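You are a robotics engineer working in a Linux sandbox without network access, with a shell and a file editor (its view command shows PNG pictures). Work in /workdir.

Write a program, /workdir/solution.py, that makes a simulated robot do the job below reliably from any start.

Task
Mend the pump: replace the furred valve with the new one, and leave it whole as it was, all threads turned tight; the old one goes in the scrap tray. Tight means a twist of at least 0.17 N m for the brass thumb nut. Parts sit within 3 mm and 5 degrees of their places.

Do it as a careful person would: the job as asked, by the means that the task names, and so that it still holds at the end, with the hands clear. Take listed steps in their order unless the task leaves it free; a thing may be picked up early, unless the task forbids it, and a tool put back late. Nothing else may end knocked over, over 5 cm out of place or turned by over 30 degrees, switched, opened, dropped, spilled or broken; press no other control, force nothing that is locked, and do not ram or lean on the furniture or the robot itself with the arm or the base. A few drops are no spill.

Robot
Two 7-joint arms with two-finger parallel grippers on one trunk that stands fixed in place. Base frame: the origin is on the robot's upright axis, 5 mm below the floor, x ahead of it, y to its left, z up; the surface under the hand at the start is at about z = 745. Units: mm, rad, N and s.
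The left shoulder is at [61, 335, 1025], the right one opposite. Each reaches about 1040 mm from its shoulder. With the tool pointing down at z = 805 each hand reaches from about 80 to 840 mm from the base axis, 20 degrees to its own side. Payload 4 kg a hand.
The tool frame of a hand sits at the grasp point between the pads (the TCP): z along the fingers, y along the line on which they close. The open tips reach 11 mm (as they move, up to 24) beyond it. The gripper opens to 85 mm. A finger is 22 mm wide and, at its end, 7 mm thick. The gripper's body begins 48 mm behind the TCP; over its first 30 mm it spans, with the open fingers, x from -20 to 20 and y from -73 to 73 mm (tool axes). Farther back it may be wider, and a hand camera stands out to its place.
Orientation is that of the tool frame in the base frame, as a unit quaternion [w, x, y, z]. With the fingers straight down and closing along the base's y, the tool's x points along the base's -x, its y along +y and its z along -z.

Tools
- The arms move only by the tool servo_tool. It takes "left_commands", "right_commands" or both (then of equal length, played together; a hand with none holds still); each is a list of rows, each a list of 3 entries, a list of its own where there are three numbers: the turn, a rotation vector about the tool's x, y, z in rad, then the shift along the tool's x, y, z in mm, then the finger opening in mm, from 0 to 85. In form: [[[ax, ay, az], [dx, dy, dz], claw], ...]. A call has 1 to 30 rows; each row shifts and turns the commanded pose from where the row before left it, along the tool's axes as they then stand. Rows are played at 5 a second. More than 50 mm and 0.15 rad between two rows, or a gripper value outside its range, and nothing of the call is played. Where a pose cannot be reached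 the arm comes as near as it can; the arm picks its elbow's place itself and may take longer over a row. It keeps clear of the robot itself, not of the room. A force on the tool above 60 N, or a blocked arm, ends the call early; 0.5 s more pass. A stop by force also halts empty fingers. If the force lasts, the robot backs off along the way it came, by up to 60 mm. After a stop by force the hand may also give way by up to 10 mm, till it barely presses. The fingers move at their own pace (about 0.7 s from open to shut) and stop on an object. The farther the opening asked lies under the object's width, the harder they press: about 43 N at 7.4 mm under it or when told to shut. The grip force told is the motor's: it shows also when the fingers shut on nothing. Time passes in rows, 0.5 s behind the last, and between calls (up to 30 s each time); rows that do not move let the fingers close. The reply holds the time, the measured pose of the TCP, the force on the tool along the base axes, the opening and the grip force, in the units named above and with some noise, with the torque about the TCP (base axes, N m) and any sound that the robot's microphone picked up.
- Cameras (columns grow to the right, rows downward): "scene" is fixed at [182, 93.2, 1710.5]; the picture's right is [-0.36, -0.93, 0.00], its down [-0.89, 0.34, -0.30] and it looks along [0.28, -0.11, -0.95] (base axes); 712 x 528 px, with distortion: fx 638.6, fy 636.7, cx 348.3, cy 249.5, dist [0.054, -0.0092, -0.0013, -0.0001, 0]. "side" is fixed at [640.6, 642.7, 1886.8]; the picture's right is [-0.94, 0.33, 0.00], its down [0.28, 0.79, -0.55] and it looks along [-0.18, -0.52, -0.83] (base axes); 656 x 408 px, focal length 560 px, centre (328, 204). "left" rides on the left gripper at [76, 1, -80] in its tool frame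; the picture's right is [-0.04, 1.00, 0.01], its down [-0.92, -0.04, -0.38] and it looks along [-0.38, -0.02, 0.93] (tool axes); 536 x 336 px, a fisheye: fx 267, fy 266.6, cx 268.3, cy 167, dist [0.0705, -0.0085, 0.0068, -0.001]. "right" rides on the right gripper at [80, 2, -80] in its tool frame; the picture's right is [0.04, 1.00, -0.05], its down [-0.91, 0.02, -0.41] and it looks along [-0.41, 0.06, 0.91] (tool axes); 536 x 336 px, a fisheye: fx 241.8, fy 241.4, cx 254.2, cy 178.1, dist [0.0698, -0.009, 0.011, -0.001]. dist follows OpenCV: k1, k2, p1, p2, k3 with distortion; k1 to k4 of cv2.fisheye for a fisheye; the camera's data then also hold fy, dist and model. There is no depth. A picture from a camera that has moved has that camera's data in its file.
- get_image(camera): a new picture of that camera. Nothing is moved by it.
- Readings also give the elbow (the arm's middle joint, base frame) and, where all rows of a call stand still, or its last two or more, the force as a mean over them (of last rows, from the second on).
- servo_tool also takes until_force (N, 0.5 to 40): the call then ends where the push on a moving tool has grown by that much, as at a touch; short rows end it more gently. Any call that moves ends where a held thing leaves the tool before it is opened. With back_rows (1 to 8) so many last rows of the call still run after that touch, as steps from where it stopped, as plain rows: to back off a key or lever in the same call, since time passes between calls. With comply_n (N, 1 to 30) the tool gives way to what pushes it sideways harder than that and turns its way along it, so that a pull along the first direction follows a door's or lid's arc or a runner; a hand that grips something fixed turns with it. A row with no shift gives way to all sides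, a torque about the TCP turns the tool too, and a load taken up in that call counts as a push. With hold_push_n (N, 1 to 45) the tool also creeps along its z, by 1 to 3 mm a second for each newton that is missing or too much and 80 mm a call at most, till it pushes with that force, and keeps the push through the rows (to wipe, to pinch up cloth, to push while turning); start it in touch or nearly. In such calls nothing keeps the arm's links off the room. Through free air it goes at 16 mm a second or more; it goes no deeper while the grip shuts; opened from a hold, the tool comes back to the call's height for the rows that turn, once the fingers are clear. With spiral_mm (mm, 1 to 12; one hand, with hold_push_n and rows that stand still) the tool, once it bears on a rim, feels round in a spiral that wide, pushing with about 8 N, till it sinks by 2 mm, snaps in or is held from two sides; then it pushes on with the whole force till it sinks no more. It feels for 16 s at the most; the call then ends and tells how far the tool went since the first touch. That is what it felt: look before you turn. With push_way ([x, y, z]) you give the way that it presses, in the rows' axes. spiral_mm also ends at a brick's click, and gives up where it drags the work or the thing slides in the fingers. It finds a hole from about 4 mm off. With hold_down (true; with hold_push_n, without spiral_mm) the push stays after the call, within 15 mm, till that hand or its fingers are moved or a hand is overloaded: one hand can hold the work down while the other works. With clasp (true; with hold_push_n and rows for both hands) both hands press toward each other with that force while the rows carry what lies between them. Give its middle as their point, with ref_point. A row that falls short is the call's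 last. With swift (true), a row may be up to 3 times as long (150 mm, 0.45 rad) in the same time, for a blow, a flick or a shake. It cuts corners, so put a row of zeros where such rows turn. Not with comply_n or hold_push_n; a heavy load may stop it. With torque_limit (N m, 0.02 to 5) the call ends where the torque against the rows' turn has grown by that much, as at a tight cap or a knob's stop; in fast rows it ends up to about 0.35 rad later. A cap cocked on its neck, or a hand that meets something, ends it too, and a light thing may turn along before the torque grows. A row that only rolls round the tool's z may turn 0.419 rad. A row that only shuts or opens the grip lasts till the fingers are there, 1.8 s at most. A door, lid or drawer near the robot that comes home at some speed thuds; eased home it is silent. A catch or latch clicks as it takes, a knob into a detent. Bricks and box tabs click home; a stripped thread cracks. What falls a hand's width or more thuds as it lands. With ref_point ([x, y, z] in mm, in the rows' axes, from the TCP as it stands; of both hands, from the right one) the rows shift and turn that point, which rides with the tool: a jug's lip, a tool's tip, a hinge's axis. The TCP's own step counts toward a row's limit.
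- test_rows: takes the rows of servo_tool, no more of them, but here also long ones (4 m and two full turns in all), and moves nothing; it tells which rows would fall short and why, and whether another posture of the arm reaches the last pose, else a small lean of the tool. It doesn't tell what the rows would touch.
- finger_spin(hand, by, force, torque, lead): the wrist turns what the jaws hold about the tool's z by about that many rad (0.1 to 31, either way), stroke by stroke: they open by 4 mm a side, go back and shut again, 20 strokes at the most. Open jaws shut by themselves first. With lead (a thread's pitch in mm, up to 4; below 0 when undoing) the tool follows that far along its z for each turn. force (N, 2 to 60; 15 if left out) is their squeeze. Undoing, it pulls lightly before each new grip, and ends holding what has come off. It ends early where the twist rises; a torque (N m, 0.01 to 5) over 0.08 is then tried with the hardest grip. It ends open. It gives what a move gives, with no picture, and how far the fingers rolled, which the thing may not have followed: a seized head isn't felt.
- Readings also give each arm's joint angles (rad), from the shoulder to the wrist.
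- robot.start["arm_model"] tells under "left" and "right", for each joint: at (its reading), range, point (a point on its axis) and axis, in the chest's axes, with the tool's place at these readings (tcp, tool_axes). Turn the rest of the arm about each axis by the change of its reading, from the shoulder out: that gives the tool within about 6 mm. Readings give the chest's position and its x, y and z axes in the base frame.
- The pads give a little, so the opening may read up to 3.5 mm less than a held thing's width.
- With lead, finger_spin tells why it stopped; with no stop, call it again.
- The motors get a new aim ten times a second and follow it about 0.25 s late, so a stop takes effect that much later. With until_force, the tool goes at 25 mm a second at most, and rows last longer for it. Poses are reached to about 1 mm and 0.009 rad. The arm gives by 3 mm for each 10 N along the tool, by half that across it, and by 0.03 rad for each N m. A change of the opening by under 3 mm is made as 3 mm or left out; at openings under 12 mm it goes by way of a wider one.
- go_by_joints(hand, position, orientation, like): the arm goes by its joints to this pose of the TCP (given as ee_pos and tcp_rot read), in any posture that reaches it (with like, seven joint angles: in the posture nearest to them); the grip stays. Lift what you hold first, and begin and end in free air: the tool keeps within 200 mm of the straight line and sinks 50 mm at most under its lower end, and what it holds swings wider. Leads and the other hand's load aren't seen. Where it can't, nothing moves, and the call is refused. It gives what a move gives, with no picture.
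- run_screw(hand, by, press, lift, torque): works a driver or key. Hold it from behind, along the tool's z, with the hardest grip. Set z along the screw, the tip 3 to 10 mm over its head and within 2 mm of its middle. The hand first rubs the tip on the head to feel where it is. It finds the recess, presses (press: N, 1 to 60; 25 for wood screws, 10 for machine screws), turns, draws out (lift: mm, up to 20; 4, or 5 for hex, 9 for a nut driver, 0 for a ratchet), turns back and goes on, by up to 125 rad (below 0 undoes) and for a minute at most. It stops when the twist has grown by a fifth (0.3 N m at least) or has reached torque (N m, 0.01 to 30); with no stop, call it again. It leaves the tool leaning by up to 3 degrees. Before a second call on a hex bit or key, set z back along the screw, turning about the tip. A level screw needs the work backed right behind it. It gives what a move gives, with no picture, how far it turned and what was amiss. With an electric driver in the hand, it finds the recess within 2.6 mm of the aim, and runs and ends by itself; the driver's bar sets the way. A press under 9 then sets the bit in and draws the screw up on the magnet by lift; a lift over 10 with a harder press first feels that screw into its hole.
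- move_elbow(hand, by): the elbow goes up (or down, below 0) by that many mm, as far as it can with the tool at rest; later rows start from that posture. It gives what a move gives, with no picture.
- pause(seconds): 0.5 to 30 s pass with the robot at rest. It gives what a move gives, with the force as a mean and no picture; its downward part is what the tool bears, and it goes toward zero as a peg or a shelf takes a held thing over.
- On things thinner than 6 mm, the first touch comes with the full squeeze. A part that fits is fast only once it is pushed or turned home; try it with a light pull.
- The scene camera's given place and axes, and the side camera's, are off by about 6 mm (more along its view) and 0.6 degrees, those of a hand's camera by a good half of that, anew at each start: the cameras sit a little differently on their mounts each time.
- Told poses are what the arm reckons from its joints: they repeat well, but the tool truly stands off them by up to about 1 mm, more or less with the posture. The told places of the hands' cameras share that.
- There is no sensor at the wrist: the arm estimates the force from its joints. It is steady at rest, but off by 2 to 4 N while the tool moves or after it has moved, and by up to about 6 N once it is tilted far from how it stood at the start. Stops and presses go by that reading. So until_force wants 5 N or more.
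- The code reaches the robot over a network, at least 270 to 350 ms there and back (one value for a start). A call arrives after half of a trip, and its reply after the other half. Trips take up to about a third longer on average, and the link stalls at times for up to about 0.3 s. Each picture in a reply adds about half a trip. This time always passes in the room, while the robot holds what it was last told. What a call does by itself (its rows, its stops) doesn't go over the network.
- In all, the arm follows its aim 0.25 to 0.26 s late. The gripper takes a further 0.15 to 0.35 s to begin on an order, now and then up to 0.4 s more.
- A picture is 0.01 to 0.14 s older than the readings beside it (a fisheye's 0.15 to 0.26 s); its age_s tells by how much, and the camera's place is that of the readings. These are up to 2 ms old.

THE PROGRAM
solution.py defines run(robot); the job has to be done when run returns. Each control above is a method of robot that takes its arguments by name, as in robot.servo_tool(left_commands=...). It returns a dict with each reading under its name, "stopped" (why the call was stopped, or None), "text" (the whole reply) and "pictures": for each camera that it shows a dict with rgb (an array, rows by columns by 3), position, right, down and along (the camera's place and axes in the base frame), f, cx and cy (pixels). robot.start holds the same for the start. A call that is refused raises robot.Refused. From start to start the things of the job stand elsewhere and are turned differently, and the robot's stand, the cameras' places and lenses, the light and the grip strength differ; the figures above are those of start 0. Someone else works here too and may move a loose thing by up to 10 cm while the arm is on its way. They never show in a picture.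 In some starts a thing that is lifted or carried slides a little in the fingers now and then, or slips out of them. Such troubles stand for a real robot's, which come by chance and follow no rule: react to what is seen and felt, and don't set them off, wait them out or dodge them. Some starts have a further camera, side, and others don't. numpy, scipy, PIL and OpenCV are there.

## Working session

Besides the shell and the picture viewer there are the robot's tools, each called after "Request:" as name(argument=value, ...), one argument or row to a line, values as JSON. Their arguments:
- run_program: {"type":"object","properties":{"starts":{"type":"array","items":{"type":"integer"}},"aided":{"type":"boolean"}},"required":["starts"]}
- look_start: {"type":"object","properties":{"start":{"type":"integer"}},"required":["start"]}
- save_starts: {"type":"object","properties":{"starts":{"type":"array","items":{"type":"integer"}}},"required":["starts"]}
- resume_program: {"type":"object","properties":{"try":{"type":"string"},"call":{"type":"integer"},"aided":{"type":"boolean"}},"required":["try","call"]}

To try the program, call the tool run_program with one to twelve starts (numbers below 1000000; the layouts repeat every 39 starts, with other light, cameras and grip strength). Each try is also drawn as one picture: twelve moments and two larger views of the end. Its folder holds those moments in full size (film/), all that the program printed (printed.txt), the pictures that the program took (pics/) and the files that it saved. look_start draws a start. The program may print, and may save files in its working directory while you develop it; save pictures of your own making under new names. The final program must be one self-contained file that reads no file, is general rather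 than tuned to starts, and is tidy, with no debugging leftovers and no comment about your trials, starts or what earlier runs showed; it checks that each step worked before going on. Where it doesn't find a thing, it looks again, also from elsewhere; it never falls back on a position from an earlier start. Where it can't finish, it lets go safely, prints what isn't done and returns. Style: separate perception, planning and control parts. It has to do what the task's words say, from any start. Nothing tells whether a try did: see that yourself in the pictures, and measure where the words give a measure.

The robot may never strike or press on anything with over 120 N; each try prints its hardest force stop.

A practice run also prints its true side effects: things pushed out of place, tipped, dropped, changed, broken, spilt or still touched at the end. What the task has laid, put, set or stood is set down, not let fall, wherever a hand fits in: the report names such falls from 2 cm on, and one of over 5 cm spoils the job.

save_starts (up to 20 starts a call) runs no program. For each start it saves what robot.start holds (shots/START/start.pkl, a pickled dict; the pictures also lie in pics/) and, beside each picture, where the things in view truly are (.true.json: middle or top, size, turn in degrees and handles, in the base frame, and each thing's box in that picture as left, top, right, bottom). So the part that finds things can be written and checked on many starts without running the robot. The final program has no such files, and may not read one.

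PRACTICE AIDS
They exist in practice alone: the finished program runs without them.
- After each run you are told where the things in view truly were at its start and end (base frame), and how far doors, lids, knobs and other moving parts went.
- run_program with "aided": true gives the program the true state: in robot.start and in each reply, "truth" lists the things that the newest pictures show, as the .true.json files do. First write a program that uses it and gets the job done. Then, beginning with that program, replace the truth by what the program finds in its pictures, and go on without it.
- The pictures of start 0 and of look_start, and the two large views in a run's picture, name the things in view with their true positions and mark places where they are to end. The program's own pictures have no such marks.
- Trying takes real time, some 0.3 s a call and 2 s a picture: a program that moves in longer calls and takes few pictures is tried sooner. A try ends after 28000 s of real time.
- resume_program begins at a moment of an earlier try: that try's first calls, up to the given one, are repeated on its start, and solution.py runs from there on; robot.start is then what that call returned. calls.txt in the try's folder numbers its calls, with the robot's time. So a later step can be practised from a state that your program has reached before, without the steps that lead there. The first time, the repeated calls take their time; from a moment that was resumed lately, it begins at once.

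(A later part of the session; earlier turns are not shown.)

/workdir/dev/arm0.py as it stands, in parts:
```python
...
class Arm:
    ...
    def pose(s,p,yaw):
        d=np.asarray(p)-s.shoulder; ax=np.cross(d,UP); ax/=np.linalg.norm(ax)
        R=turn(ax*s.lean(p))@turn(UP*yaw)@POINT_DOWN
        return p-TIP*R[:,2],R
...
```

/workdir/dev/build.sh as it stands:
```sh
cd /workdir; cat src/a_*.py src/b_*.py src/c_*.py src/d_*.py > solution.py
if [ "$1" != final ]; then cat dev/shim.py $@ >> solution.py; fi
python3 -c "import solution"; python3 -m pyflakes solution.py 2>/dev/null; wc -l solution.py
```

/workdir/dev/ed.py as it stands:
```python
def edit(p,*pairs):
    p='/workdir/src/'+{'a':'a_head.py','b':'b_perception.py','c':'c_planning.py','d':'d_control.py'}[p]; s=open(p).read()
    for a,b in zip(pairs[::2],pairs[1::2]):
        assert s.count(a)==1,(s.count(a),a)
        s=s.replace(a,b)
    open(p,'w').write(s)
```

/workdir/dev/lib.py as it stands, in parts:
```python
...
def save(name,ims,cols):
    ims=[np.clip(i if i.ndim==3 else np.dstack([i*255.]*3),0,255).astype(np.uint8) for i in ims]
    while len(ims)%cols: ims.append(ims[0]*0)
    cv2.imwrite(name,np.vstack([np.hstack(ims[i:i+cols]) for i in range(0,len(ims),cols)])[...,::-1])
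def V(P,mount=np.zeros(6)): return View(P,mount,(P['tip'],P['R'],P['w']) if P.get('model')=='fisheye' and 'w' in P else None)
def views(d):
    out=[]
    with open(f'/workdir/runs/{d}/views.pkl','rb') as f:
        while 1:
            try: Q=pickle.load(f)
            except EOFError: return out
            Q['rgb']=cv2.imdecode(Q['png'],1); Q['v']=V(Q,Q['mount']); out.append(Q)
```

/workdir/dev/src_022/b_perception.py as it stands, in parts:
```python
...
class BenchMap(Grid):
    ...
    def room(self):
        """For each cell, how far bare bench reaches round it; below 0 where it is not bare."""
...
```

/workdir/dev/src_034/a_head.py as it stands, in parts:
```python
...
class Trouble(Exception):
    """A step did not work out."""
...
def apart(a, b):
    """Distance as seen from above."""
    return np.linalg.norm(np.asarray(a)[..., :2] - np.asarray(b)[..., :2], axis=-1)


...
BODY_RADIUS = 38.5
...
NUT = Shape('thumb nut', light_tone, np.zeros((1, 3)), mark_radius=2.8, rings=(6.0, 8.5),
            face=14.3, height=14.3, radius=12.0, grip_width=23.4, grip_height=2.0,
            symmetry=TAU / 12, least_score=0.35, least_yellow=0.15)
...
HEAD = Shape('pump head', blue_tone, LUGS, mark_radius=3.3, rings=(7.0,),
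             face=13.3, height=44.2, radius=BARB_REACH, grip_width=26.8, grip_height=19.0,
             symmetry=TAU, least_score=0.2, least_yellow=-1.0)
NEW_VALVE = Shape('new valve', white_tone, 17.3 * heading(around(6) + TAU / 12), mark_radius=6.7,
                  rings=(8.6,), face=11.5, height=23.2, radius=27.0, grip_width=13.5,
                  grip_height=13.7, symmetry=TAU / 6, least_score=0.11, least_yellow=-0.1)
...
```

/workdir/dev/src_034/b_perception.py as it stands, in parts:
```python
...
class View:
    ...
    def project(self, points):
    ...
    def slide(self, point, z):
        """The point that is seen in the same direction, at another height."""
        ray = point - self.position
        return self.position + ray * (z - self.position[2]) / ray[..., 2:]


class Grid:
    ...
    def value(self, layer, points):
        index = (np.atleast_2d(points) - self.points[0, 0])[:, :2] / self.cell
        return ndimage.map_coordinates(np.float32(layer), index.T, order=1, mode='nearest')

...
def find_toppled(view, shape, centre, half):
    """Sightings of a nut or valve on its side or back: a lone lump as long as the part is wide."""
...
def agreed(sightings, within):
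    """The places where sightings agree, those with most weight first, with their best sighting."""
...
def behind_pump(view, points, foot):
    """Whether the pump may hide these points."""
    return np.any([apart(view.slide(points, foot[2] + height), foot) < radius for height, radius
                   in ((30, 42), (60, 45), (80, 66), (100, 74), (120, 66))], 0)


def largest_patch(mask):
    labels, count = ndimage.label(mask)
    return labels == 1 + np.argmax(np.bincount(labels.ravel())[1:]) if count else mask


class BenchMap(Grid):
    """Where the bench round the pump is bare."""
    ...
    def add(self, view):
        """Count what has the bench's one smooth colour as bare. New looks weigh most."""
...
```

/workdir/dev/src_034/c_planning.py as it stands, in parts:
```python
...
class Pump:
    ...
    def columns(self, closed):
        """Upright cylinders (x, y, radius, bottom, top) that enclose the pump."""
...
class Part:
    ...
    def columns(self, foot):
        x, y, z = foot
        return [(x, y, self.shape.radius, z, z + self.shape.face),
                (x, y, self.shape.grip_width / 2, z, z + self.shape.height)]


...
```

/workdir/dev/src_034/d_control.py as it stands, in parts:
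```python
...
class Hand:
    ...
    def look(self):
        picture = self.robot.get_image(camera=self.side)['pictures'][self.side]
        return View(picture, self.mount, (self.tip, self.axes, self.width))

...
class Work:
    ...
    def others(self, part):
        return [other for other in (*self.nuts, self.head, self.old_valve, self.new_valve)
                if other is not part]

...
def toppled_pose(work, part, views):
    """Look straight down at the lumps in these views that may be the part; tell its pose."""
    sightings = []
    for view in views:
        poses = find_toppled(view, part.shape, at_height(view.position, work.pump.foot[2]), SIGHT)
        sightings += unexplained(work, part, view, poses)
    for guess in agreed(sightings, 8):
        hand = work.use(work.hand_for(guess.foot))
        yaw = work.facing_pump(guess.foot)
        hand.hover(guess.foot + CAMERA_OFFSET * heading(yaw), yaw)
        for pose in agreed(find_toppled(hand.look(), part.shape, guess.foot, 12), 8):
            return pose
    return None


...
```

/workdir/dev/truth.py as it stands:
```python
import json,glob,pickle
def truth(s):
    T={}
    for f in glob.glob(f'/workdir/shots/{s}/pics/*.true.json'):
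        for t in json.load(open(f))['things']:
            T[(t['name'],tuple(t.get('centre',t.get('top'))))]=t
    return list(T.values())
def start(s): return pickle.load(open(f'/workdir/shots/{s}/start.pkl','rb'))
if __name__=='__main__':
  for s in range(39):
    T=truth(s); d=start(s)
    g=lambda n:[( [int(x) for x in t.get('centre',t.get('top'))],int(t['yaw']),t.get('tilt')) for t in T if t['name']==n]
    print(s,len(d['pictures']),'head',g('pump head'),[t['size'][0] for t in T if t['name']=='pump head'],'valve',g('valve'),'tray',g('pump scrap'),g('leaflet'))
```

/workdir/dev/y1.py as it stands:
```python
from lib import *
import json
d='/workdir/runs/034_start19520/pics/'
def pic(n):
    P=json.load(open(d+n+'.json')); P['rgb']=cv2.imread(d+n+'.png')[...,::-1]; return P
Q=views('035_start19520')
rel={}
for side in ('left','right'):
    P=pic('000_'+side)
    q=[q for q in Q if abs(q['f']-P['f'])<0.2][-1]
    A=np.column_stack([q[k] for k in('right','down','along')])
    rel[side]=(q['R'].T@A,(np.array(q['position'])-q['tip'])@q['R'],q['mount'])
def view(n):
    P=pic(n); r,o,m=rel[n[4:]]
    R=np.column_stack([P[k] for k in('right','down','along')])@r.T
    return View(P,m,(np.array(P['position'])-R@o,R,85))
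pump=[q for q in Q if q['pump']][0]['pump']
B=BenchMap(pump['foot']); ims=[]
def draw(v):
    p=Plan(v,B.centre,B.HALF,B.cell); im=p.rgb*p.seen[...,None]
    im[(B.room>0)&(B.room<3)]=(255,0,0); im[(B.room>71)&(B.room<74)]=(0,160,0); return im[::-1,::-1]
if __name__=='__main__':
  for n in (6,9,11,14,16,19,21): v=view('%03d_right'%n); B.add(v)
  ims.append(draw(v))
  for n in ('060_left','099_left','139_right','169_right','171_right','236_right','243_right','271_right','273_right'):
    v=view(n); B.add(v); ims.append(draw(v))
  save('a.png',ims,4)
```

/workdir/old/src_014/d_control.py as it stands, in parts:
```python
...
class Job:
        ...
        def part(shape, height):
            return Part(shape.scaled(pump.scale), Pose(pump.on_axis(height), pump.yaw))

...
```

View /workdir/dev/a.png

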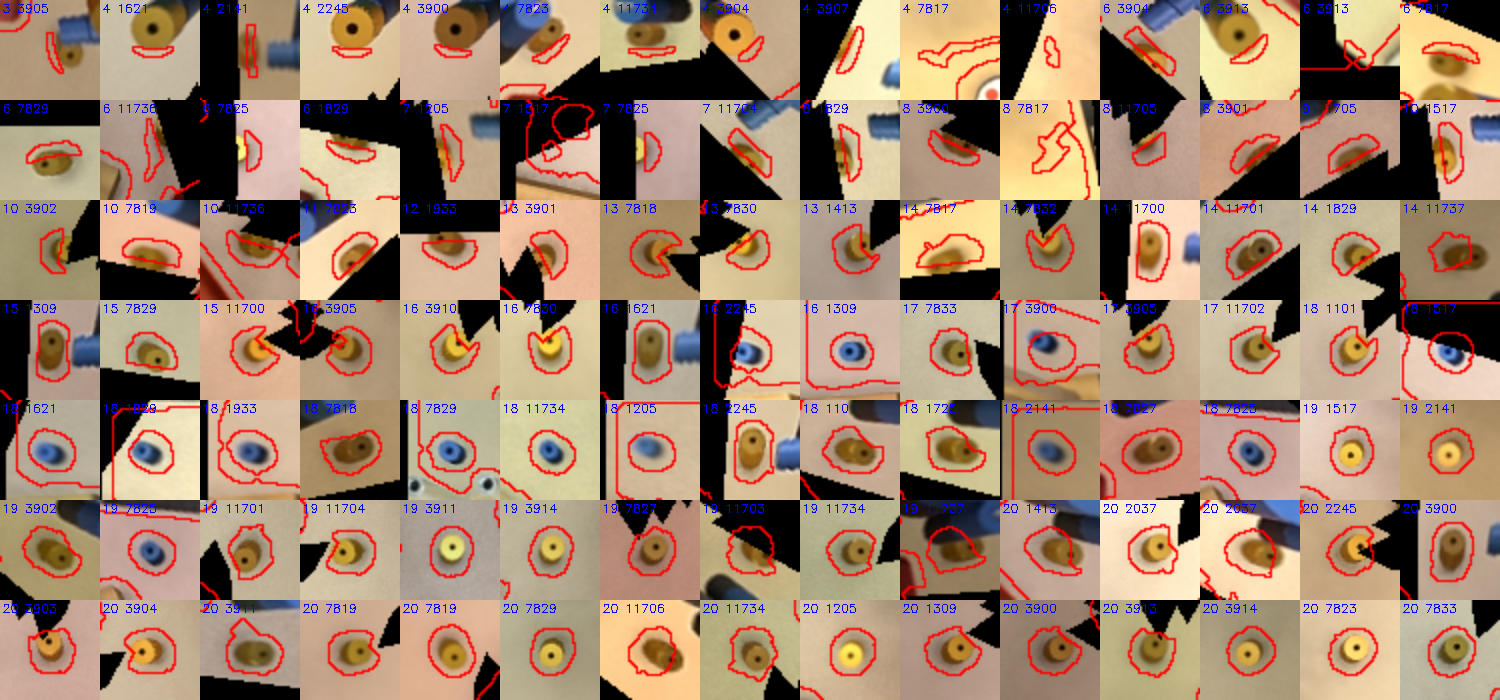

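```bash
cd /workdir && sed -n 175,365p src/b_perception.py; sed -n 1,142p src/a_head.py
```

```text
        return disc * barbs.mean(0) * (1 - gaps.mean(0)) * nuts.mean(0)

    return best_turns(plate, score_at, around(72), 0.25, 40, PLATE_HEIGHT)


def find_parts(view, shape, centre, half):
    """Sightings of a loose part that stands upright at the height of `centre`."""
    plan = Plan(view, centre + shape.face * UP, half + shape.radius, 1.0)
    marks = mark_score(plan, shape)
    if len(shape.marks) == 1:
        score = np.minimum(marks, brass_disc_score(plan, shape.radius))
        return best_turns(plan, lambda yaw: score, [0.0], shape.least_score, 10, shape.face)
    marks = plan.blur(ndimage.maximum_filter(marks, 3), 1.0)
    yaws = np.arange(0, shape.symmetry, 1.5 / np.linalg.norm(shape.marks[0]))

    def score_at(yaw):
        scores = plan.gather(marks, shape.marks @ rotation(yaw * UP).T)
        return (scores.sum(0) - scores.max(0)) / (len(scores) - 1)

    return best_turns(plan, score_at, yaws, shape.least_score, shape.radius, shape.face)


def contrast(plan, size):
    """How much each cell stands out from the ground round it, other than by a light shadow."""
    rgb = np.minimum(plan.blur(plan.rgb, 0.7), 255)
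    rgb[~plan.seen] = np.median(rgb[plan.seen], 0) if plan.seen.any() else 0
    ground = cv2.medianBlur(np.uint8(rgb), 2 * int(size / plan.cell) + 1)
    change = np.log((rgb + 15) / (ground + 15.0))
    return np.ptp(change, -1) + np.maximum(change.min(-1), 0) - np.minimum(change.max(-1) + 0.3, 0)


def find_toppled(view, shape, centre, half):
    """Sightings of a nut or valve on its side or back: a lone lump as long as the part is wide."""
    plan = Plan(view, centre + 0.8 * shape.height * UP, half + 3 * shape.radius, 1.0)
    layer, yellow, poses = contrast(plan, 2.5 * shape.radius), plan.excess('g', 'b'), []
    for level in (0.1, 0.15, 0.22, 0.33, 0.5):
        labels = ndimage.label(ndimage.binary_fill_holes(layer > level))[0]
        areas = np.bincount(labels.ravel()) * (plan.cell / shape.radius) ** 2
        for label in np.flatnonzero((areas > 0.8) & (areas < 5)):
            lump = labels == label
            points = plan.points[lump]
            middle = points.mean(0)
            yaw = bearing(np.linalg.eigh(np.cov(points[:, :2].T))[1][:, 0])
            short, long, _ = np.ptp(points @ rotation(yaw * UP), 0)
            fullness = min(1, len(points) * plan.cell ** 2 / (0.8 * short * long))
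            ring = abs(apart(plan.points, middle) - 1.6 * shape.radius) < 2
            score = (fullness - 2 * abs(long / (2.05 * shape.radius) - 1)
                     - np.percentile(layer[ring], 70) / np.median(layer[lump]))
            if (score > 0.5 and apart(middle, centre) < half
                    and np.median(yellow[lump]) > shape.least_yellow):
                poses.append(Pose(at_height(middle, centre[2]), yaw, score=score))
    return poses


def agreed(sightings, within):
    """The places where sightings agree, those with most weight first, with their best sighting."""
    while sightings:
        group = max(([other for other in sightings if apart(pose.foot, other.foot) < within]
                     for pose in sightings), key=lambda poses: sum(pose.score for pose in poses))
        sightings = [pose for pose in sightings if pose not in group]
        yield replace(max(group, key=lambda pose: pose.score),
                      foot=np.median([pose.foot for pose in group], 0))


def centre_mark(view, shape, guess, slack):
    """The exact middle of the mark within `slack` of the guess, or None."""
    plan = Plan(view, guess, slack + 1.3 * max(shape.rings), 0.4)
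    score = mark_score(plan, shape) * (apart(plan.points, guess) <= slack)
    peaks = plan.peaks(score, 0.15, slack)
    if not peaks:
        return None
    tone, middle = shape.tone(plan.rgb), plan.points[peaks[0]]
    for _ in range(3):
        distance = apart(plan.points, middle)
        face = np.percentile(tone[abs(distance - shape.rings[0]) < 0.5], 25)
        core = np.median(tone[distance < 0.6 * shape.mark_radius])
        depth = (face - tone) / max(face - core, 1)
        weight = np.clip(2 * depth - 0.5, 0, 1) * (distance < shape.rings[0]) + 1e-9
        middle = np.tensordot(weight, plan.points) / weight.sum()
    spread = np.cov(plan.points[..., :2].reshape(-1, 2).T, aweights=weight.ravel())
    short, long = 2 * np.sqrt(np.linalg.eigvalsh(spread))
    whole = long - short < 0.9 and abs(short - shape.mark_radius) < 1.3
    return middle if whole else None


def shows_collar(view, nut, foot):
    """Whether a nut is upside down, with the far edge of its narrower collar on top."""
    middle, shares = foot + nut.face * UP, np.linspace(0.7, 1.2, 51)
    ways = heading(bearing(middle - view.position) + np.linspace(-0.5, 0.5, 15))
    pixels = view.project(middle + nut.radius * shares[:, None, None] * ways)
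    rgb = cv2.remap(view.rgb, np.float32(pixels), None, cv2.INTER_CUBIC)
    change = np.linalg.norm(ndimage.gaussian_filter1d(rgb, 3, axis=0, order=1), axis=-1)
    return np.median(shares[np.argmax(change, 0)]) < 0.9


def find_tray(view, centre, half):
    """Sightings of the red scrap tray; the yaw is that of its long side."""
    plan = Plan(view, centre + 0.8 * TRAY_HEIGHT * UP, half + TRAY_SIZE[1], 3.0)
    red = plan.excess('r', 'g') - 0.5 * abs(plan.excess('g', 'b'))
    red = np.clip((red - 0.1) / 0.08, 0, 1) * plan.seen
    offsets = Grid(np.zeros(3), 0.8 * TRAY_SIZE[1], plan.cell).points

    def score_at(yaw):
        out = np.max(abs(offsets @ rotation(yaw * UP))[..., :2] - np.flip(TRAY_SIZE) / 2, -1)
        inside, border = (out > -20) & (out < 0), (out > 0) & (out < 14)
        kernel = inside / inside.sum() - border / border.sum()
        return cv2.filter2D(np.float32(red), -1, np.float32(kernel))

    return best_turns(plan, score_at, around(36) / 2, 0.6, 60, 0.8 * TRAY_HEIGHT)


def measure_marks(view, shape, foot, yaw, slack):
    """Rays to those marks of a part that show whole, near where they should be."""
    rays = []
    for index, guess in enumerate(shape.marks_at(foot, yaw)):
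        point = centre_mark(view, shape, guess, slack) if view.sees(guess) else None
        if point is not None:
            rays.append(Ray(view, index, point))
    return rays


def misses(rays, points):
    """By how much each ray passes its point, softened so that a stray ray does little harm."""
    off = np.array([ray.miss(points[ray.index]) for ray in rays]) / RAY_SPREAD
    return (off / (1 + (off ** 2).sum(1, keepdims=True) / 4) ** 0.25).ravel()


def typical_miss(rays, points):
    return np.median([np.linalg.norm(ray.miss(points[ray.index])) for ray in rays])


def calibrate(rays, guess, felt):
    """A hand camera's mount, and the points that it saw from several poses.

    The guess may be far off as a whole, but has about the right shape.
    `felt` holds the heights of points that are known by touch, by their index.
    """
    def residuals(x):
        for view in {ray.view for ray in rays}:
            view.remount(x[:6] * MOUNT_SPREAD)
        shifts = x[6:].reshape(-1, 3)
        points, warp = guess + shifts, (shifts - shifts.mean(0)).ravel()
        heights = [(points[index, 2] - z) / 0.2 for index, z in felt.items()]
        return np.concatenate([misses(rays, points), x[:6], x[6:] / 30, warp / 5, heights])

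    x = least_squares(residuals, np.zeros(6 + guess.size)).x
    residuals(x)
    return x[:6] * MOUNT_SPREAD, guess + x[6:].reshape(-1, 3)


def fit_pose(rays, shape, guess, spread, pinned=(0.0, 0.0, 0.0)):
    """The pose of a part that suits the rays to its marks, and their typical miss.

    `spread` tells how far the guess may be off sideways and in height.
    `pinned` is an axis about which the part cannot have turned.
    """
    spreads = np.array([spread[0], spread[0], spread[1], 0.1, 0.1, 0.3])
    marks = shape.marks_at(np.zeros(3), guess.yaw) - shape.face * UP

    def points(x):
        step = x * spreads
        return guess.foot + shape.face * UP + step[:3] + marks @ rotation(step[3:]).T

    def residuals(x):
        return np.concatenate([misses(rays, points(x)), x, [(x * spreads)[3:] @ pinned / 0.01]])

    x = least_squares(residuals, np.zeros(6)).x
    step = x * spreads
    pose = Pose(guess.foot + step[:3], guess.yaw + step[5], math.hypot(*step[3:5]))
    return pose, typical_miss(rays, points(x))


def fit_lugs(points):
    """Axis, yaw and size of the pump whose nuts are at these points."""
    model, seen = ((p - p.mean(0))[:, :2] @ [1, 1j] for p in (LUGS, points))
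    factor = np.vdot(model, seen) / np.vdot(model, model)
    yaw, scale = float(np.angle(factor)), float(abs(factor))
    return (points - scale * LUGS @ rotation(yaw * UP).T).mean(0), yaw, scale


def behind_pump(view, points, foot):
    """Whether the pump may hide these points."""
    return np.any([apart(view.slide(points, foot[2] + height), foot) < radius for height, radius
                   in ((30, 42), (60, 45), (80, 66), (100, 74), (120, 66))], 0)


def largest_patch(mask):
    labels, count = ndimage.label(mask)
    return labels == 1 + np.argmax(np.bincount(labels.ravel())[1:]) if count else mask


"""Mend the pump: swap its furred valve for the new one and close it up again.

Lengths are in mm, angles in rad, places in the robot's base frame. A hand's
"tip" is the point midway between its finger ends. Its yaw is 0 when it points
down with its camera on the side of the robot; a tilt swings the wrist over to
the camera's side.
"""
import math
from dataclasses import dataclass, replace
from functools import partial
from typing import Callable, Optional

import cv2
import numpy as np
from scipy import ndimage
from scipy.optimize import least_squares
from scipy.spatial.transform import Rotation

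UP = np.array([0.0, 0.0, 1.0])
TAU = 2 * math.pi


class Trouble(Exception):
    """A step did not work out."""


def rotation(vector):
    return Rotation.from_rotvec(vector).as_matrix()


def wrap(angle, period=TAU):
    return (angle + period / 2) % period - period / 2


def heading(angle):
    """Level unit vector, or one for each angle."""
    return np.stack([np.cos(angle), np.sin(angle), np.zeros_like(angle)], -1)


def around(count):
    return np.arange(count) * TAU / count


def bearing(vector):
    return math.atan2(vector[1], vector[0])


def apart(a, b):
    """Distance as seen from above."""
    return np.linalg.norm(np.asarray(a)[..., :2] - np.asarray(b)[..., :2], axis=-1)


def at_height(point, z):
    return np.array([point[0], point[1], z], float)


# ---------------------------------------------------------------------------
# The things of the job, at their nominal size
# ---------------------------------------------------------------------------

ROUGH_BENCH = np.array([550.0, 0.0, 745.0])     # where the search begins

# Heights over the bench in the assembled pump.
SEAT_HEIGHT = 86.0
BODY_HEIGHT = 92.0
PLATE_HEIGHT = 105.3
THREAD_START = 111.6       # of the foot of a nut that has just caught
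STUD_HEIGHT = 114.0
KNOB_HEIGHT = 136.2

BODY_RADIUS = 38.5
LUG_RADIUS = 12.0
BARB_REACH = 68.0
LUGS = 48.3 * heading(np.radians([0.0, 128.0, -128.0]))
THREAD_PITCH = 1.0

TRAY_SIZE = (99.0, 124.0)
TRAY_HEIGHT = 24.0
TRAY_FLOOR = 4.0


def brass_tone(rgb):
    return np.minimum(rgb[..., 0], 1.3 * rgb[..., 1]) - rgb[..., 2]


def light_tone(rgb):
    return rgb[..., :2].mean(-1)


def blue_tone(rgb):
    return np.maximum(rgb[..., 2] - rgb[..., 0], 0)


def white_tone(rgb):
    """High on white, low on red, whatever the shade."""
    return 100 * np.minimum((rgb[..., 1] + 5) / (rgb[..., 0] + 5), 1)


@dataclass(frozen=True)
class Shape:
    """A loose part. It is known by round marks (holes or dots) on a level face."""
    name: str
    tone: Callable          # high on the face, low in a mark
    marks: np.ndarray       # their places, from the part's axis
    mark_radius: float
    rings: tuple            # the face shows at these distances from a mark
    face: float             # height of the face over the part's foot
    height: float
    radius: float
    grip_width: float
    grip_height: float      # of the finger tips over the foot
    symmetry: float         # it looks the same when turned by this
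    least_score: float      # of a sighting that is worth a closer look
    least_yellow: float     # the share by which its green exceeds its blue, from any side

    def scaled(self, scale):
        lengths = ('marks', 'mark_radius', 'face', 'height', 'radius', 'grip_width', 'grip_height')
        return replace(self, rings=tuple(scale * ring for ring in self.rings),
                       **{name: scale * getattr(self, name) for name in lengths})

    def by_rim(self):
        """The shape as it is gripped when it has toppled over."""
        width = 1.95 * self.radius
        return replace(self, height=width, grip_width=width, grip_height=0.0)

    def marks_at(self, foot, yaw):
        return foot + self.face * UP + self.marks @ rotation(yaw * UP).T


NUT = Shape('thumb nut', light_tone, np.zeros((1, 3)), mark_radius=2.8, rings=(6.0, 8.5),
            face=14.3, height=14.3, radius=12.0, grip_width=23.4, grip_height=2.0,
            symmetry=TAU / 12, least_score=0.35, least_yellow=0.15)
NUT_ON_STUD = replace(NUT, tone=brass_tone)
HEAD = Shape('pump head', blue_tone, LUGS, mark_radius=3.3, rings=(7.0,),
             face=13.3, height=44.2, radius=BARB_REACH, grip_width=26.8, grip_height=19.0,
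             symmetry=TAU, least_score=0.2, least_yellow=-1.0)
NEW_VALVE = Shape('new valve', white_tone, 17.3 * heading(around(6) + TAU / 12), mark_radius=6.7,
                  rings=(8.6,), face=11.5, height=23.2, radius=27.0, grip_width=13.5,
                  grip_height=13.7, symmetry=TAU / 6, least_score=0.11, least_yellow=-0.1)
OLD_VALVE = replace(NEW_VALVE, name='furred valve', tone=brass_tone, grip_height=14.2)
```

```bash
cd /workdir/dev && cat ed.py && python3 - <<'E'
from ed import edit
edit('b','''    def add(self, view):
        """Count what has the bench's one smooth colour as bare. New looks weigh most."""
''','''    def add(self, view, columns=()):
        """Count what has the bench's one smooth colour as bare. New looks weigh most.

        The columns enclose parts that come and go, and that are left out of the map.
        """
''','''        seen &= ~behind_pump(view, plan.points, self.centre)
''','''        seen &= ~behind_pump(view, plan.points, self.centre)
        for *place, radius, bottom, top in columns:
            for z in (bottom, top):
                seen &= apart(view.slide(plan.points, z), place) > radius + 2 * self.MARGIN
''','''    def update(self):
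        bare = self.bare_looks > 0.62 * self.looks
        labels = ndimage.label(~bare, np.ones((3, 3)))[0]
        bare |= (np.bincount(labels.ravel()) < 40)[labels]
        bare = largest_patch(ndimage.binary_opening(bare, iterations=3))
''','''    def clear(self, foot, radius):
        """Count the place from which a round part has been taken as bare."""
        under = apart(self.points, foot) < radius + 1.5 * self.MARGIN
        self.looks[under] = self.bare_looks[under] = 1
        self.update()

    def update(self):
        """Work out the room. Specks and streaks that are too thin to be things are shadows."""
        bare = largest_patch(self.bare_looks > 0.62 * self.looks)
        thick = self.cell * ndimage.distance_transform_edt(~bare) > 1.5 * self.MARGIN
        bare = ~ndimage.binary_propagation(thick, mask=~bare)
        bare = largest_patch(ndimage.binary_opening(bare, iterations=3))
''')
edit('d','''            work.bench.add(work.hand.look())
''','''            work.map_bench()
''','''    def note_obstacle(self, place, radius):''','''    def map_bench(self):
        loose = [part for part in self.others(None) if not part.fitted]
        self.bench.add(self.hand.look(),
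                       [column for part in loose for column in part.columns(part.pose.foot)])

    def note_obstacle(self, place, radius):''',
'''        raise Trouble(f'the fingers missed the {shape.name}')
''','''        raise Trouble(f'the fingers missed the {shape.name}')
    work.bench.clear(part.pose.foot, min(shape.radius, BODY_RADIUS))
''')
E
cat > y3.py <<'E'
from y1 import *
z=pump['foot'][2]
cols=lambda sh,x,y: Part(sh,None).columns((x,y,z))
C=cols(NEW_VALVE,628,159)
for n in (6,9,11,14,16,19,21): v=view('%03d_right'%n); B.add(v)
ims.append(draw(v))
for n,c in (('060_left',[]),('099_left',cols(NUT,721,118)),('139_right',cols(NUT,542,-63)),('169_right',cols(NUT,575,-127)),('171_right',[]),('236_right',cols(HEAD,815,-30)),('243_right',[])):
    C+=c
    if n=='236_right': C=C[2:]; B.clear(np.array([628,159,z]),27)
    v=view(n); t=time.time(); B.add(v,C); print(time.time()-t); ims.append(draw(v))
save('a.png',ims,4)
E
python3 y3.py
```

```text
def edit(p,*pairs):
    p='/workdir/src/'+{'a':'a_head.py','b':'b_perception.py','c':'c_planning.py','d':'d_control.py'}[p]; s=open(p).read()
    for a,b in zip(pairs[::2],pairs[1::2]):
        assert s.count(a)==1,(s.count(a),a)
        s=s.replace(a,b)
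    open(p,'w').write(s)
0.14827942848205566
0.19475483894348145
0.23195934295654297
0.26208925247192383
0.24303293228149414
0.23481202125549316
0.2533092498779297
```

View /workdir/dev/a.png

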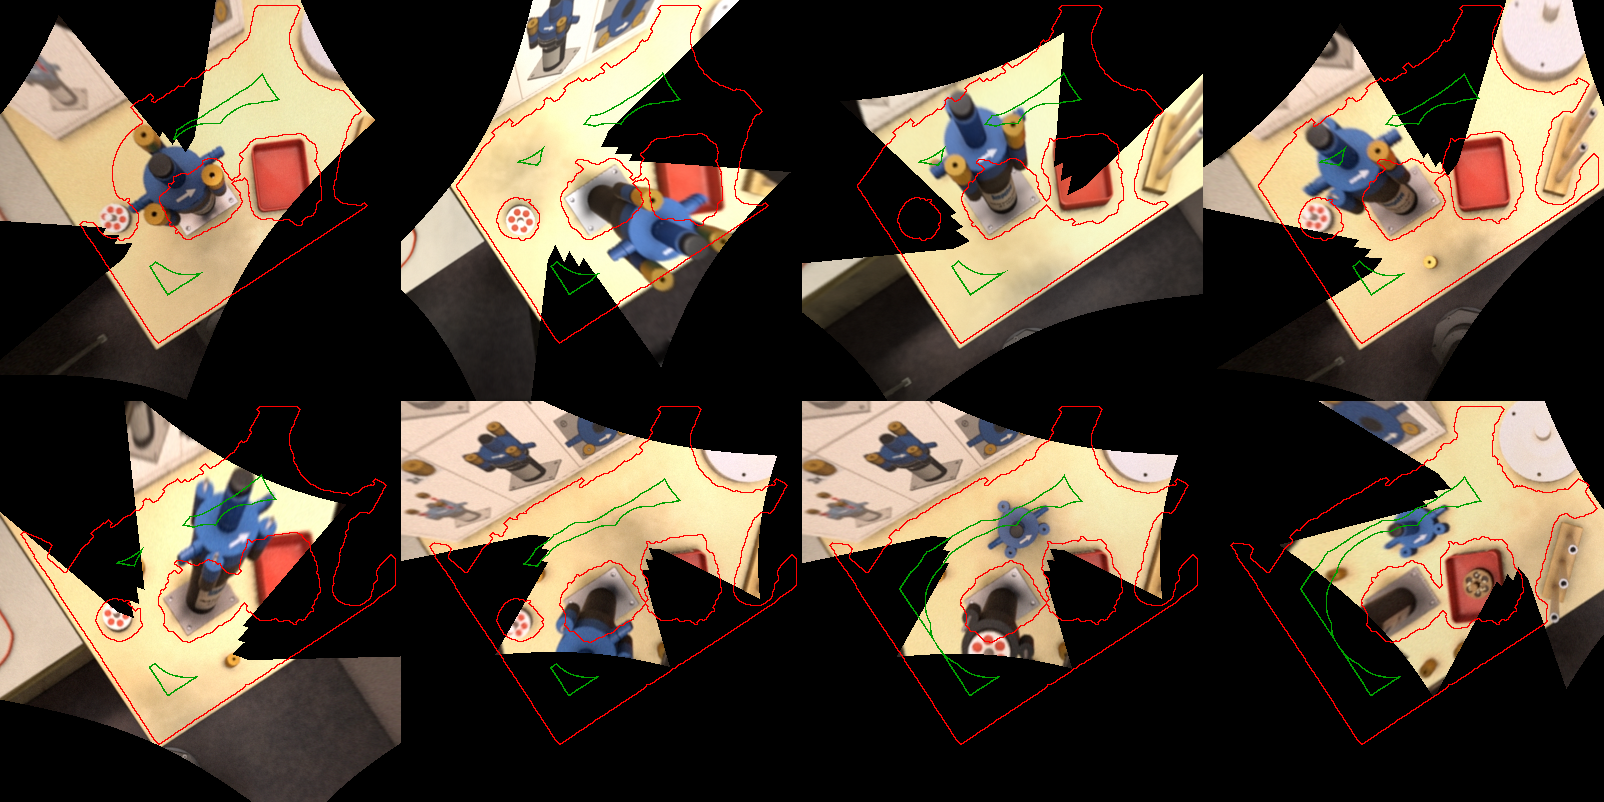

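```bash
cd /workdir/dev && cat > y4.py <<'E'
from lib import *
Q=views('035_start19526')
ims=[]
for i in (40,41,81,83):
    im=Q[i]['rgb'].copy(); u=Q[i]['v'].project(np.array([357.4,-372.7,745.]) if i>50 else np.array([550,98,745.])); cv2.circle(im,tuple(int(x) for x in u),25,(0,255,0),1); ims.append(im)
save('a.png',ims,2)
pump=[q for q in Q if q['pump']][0]['pump']
B=BenchMap(pump['foot']); S_=[q for q in Q if q['tag']=='survey'][:7]
for v in [V(q,S_[-1]['mount']) for q in S_]+[q['v'] for q in Q if q['tag']=='choose_spot'][:4]: B.add(v)
p=np.array([357.4,-372.7,745.]); print(B.value(B.room,p),B.value(B.looks,p))
E
python3 y4.py; cat ../runs/034_start19526/printed.txt; grep -h "< toppled_pose" ../runs/0[23]*/log.txt | cut -c14-100
```

```text
[-21.1] [1.6]
Setback: the thumb nut slipped out of the fingers.
Setback: the thumb nut slipped out of the fingers.
Setback: the fingers missed the thumb nut.
Setback: the thumb nut is not to be seen.
Setback: the thumb nut is not to be seen.
Setback: the thumb nut is not to be seen.
Setback: the thumb nut is not to be seen.
Setback: the thumb nut is not to be seen.
Setback: the thumb nut is not to be seen.
Setback: the thumb nut is not to be seen.
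Setback: the thumb nut is not to be seen.
Not done: screw on thumb nut 3.
  < toppled_pose Pose([741.7 108.4 730.1] yaw -72.8 tilt 0.0 s0.95)
  < toppled_pose Pose([411.4 144.2 746.1] yaw -179.3 tilt 0.0 s0.61)
  < toppled_pose Pose([651.8  31.9 743.4] yaw -138.8 tilt 0.0 s0.93)
  < toppled_pose Pose([651.6  32.1 743.4] yaw -137.4 tilt 0.0 s0.92)
  < toppled_pose Pose([622.1  67.7 739.2] yaw -67.1 tilt 0.0 s0.96)
  < toppled_pose Pose([ 554.7 -116.2  731.8] yaw -147.8 tilt 0.0 s0.96)
  < toppled_pose Pose([560.9  59.6 738.7] yaw -57.0 tilt 0.0 s0.96)
  < toppled_pose Pose([521.9 190.6 729.8] yaw -154.5 tilt 0.0 s0.95)
  < toppled_pose Pose([468.7 -97.8 745.5] yaw 175.7 tilt 0.0 s0.92)
  < toppled_pose Pose([442.9 134.2 737.8] yaw -176.4 tilt 0.0 s0.94)
  < toppled_pose Pose([559.2  50.2 738.8] yaw -60.1 tilt 0.0 s0.98)
   < toppled_pose Pose([ 456.  -121.1  749.5] yaw 153.1 tilt 0.0 s0.79)
   < toppled_pose Pose([565.5  45.7 731.1] yaw 136.8 tilt 0.0 s0.95)
    < toppled_pose Pose([644.3  29.  731.1] yaw 155.2 tilt 0.0 s0.96)
   < toppled_pose Pose([ 549.1 -161.8  740.1] yaw -59.5 tilt 0.0 s0.95)
     < toppled_pose Pose([474.6 -27.8 740.1] yaw -49.6 tilt 0.0 s0.96)
   < toppled_pose Pose([ 558.1 -187.3  737.6] yaw -110.8 tilt 0.0 s0.96)
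     < toppled_pose Pose([ 533.3 -125.1  737.6] yaw -59.3 tilt 0.0 s0.94)
   < toppled_pose Pose([706.6 191.  733.5] yaw -139.7 tilt 0.0 s0.93)
     < toppled_pose Pose([718.7 199.8 733.5] yaw -121.6 tilt 0.0 s0.98)
   < toppled_pose Pose([484.7 201.3 742. ] yaw -167.1 tilt 0.0 s0.91)
   < toppled_pose Pose([ 529.6 -127.6  734.9] yaw -72.8 tilt 0.0 s0.97)
     < toppled_pose Pose([ 523.2 -111.   734.9] yaw -90.6 tilt 0.0 s0.94)
   < toppled_pose Pose([ 630.4 -109.7  743. ] yaw -81.9 tilt 0.0 s0.97)
     < toppled_pose Pose([ 633.  -111.5  743. ] yaw -82.6 tilt 0.0 s0.96)
   < toppled_pose Pose([558.5 -29.  734.8] yaw -65.6 tilt 0.0 s0.91)
     < toppled_pose Pose([568.4 -38.6 734.8] yaw -61.1 tilt 0.0 s0.94)
    < toppled_pose Pose([429.9 175.9 739. ] yaw -67.4 tilt 0.0 s0.97)
     < toppled_pose Pose([435.4 178.3 739. ] yaw -68.5 tilt 0.0 s0.95)
    < toppled_pose Pose([ 495.1 -157.8  747.6] yaw -88.3 tilt 0.0 s0.95)
     < toppled_pose Pose([ 501.5 -156.1  747.6] yaw -92.7 tilt 0.0 s0.92)
    < toppled_pose Pose([ 574.7 -105.   747.6] yaw 172.6 tilt 0.0 s0.94)
     < toppled_pose Pose([583.8 -94.  747.6] yaw -118.7 tilt 0.0 s0.95)
     < toppled_pose Pose([360.9 -20.  736.8] yaw -69.5 tilt 0.0 s0.96)
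    < toppled_pose Pose([ 286.2 -436.6  730.3] yaw -151.8 tilt 0.0 s0.94)
    < toppled_pose Pose([ 285.7 -436.1  730.3] yaw -150.9 tilt 0.0 s0.94)
    < toppled_pose Pose([ 285.8 -436.4  730.3] yaw -149.9 tilt 0.0 s0.93)
    < toppled_pose Pose([ 285.9 -436.1  730.3] yaw -149.1 tilt 0.0 s0.94)
    < toppled_pose Pose([ 285.9 -436.4  730.3] yaw -150.7 tilt 0.0 s0.93)
    < toppled_pose Pose([ 285.9 -435.6  730.3] yaw -151.3 tilt 0.0 s0.95)
    < toppled_pose Pose([ 286.2 -436.   730.3] yaw -150.8 tilt 0.0 s0.94)
    < toppled_pose Pose([ 285.2 -436.5  730.3] yaw -150.1 tilt 0.0 s0.93)
    < toppled_pose Pose([ 285.8 -436.3  730.3] yaw -151.4 tilt 0.0 s0.94)
    < toppled_pose Pose([ 357.4 -372.7  733.2] yaw 177.3 tilt 0.0 s0.55)
```

View /workdir/dev/a.png

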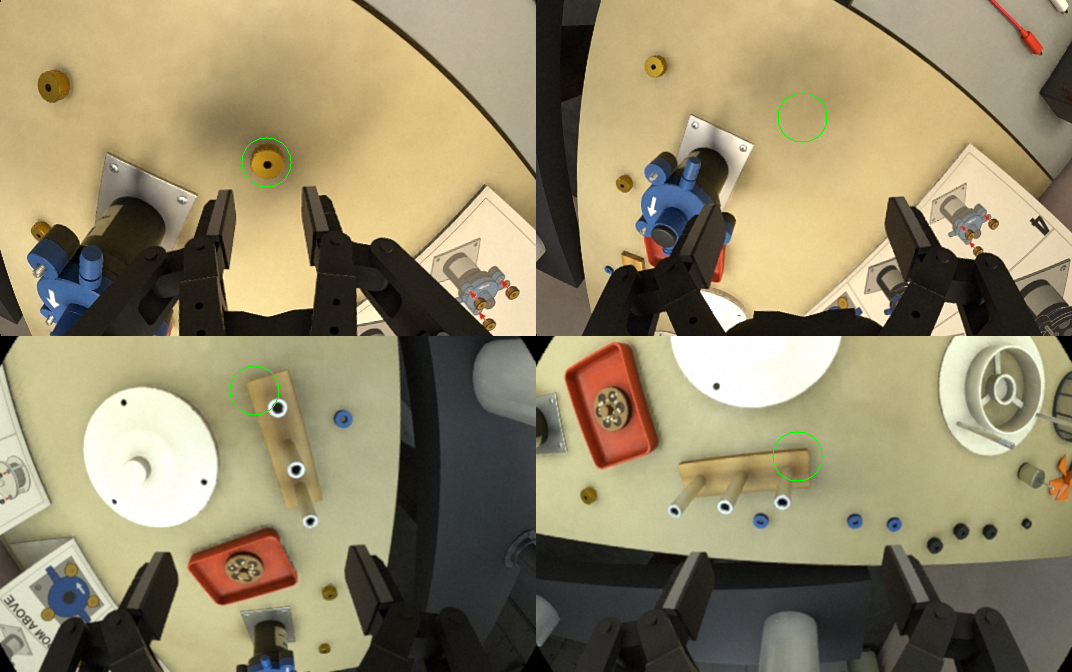

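```bash
cd /workdir && grep -l "toppled_pose Pose(\[411.4\|toppled_pose Pose(\[ 456\. " runs/0[23]*/log.txt; grep -h -A3 "toppled_pose Pose(\[411.4\|toppled_pose Pose(\[ 456\. " runs/0[23]*/log.txt | cut -c1-150
```

```text
runs/023_start17/log.txt
runs/026_start3911/log.txt
 408  975.2    < toppled_pose Pose([411.4 144.2 746.1] yaw -179.3 tilt 0.0 s0.61)
 408  975.2    > turn_over new valve Pose([411.4 144.2 746.1] yaw -179.3 tilt 0.0 s0.61)
 408  975.2     > choose_spot new valve
 409  977.5         . r 3 [409.5 144.  910. ] y-42 l0.2 F [ 0.5 -0.7  0.6] T 0.06 w 84.7 g 0.0 q [ 0.7  0.8 -0.5  1.1  0.4  1.3  1.3]
--
 310  763.1     < toppled_pose Pose([ 456.  -121.1  749.5] yaw 153.1 tilt 0.0 s0.79)
 310  763.1     > turn_over thumb nut Pose([ 456.  -121.1  749.5] yaw 153.1 tilt 0.0 s0.79)
 310  763.1      > choose_spot thumb nut
 311  765.4          . l 4 [ 452.1 -200.   915.5] y112 l0.1 F [-1.1 -1.2  0.3] T 0.02 w 85.2 g 0.1 q [ 0.9  1.   0.   0.7 -0.   1.5  0.3]
```

```bash
cd /workdir/dev && python3 - <<'E'
from ed import edit
edit('d','''    """Look straight down at the lumps in these views that may be the part; tell its pose."""
''','''    """Look straight down at the lumps in these views that may be the part; tell its pose.

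    Where other things stand, only a clear sighting counts.
    """
''','''        for pose in agreed(find_toppled(hand.look(), part.shape, guess.foot, 12), 8):
            return pose
''','''        for pose in agreed(find_toppled(hand.look(), part.shape, guess.foot, 12), 8):
            if pose.score > 0.75 or work.bench.value(work.bench.room, pose.foot)[0] > 0:
                return pose
''')
E
cd .. && sh dev/build.sh
```

```text
1914 solution.py
```

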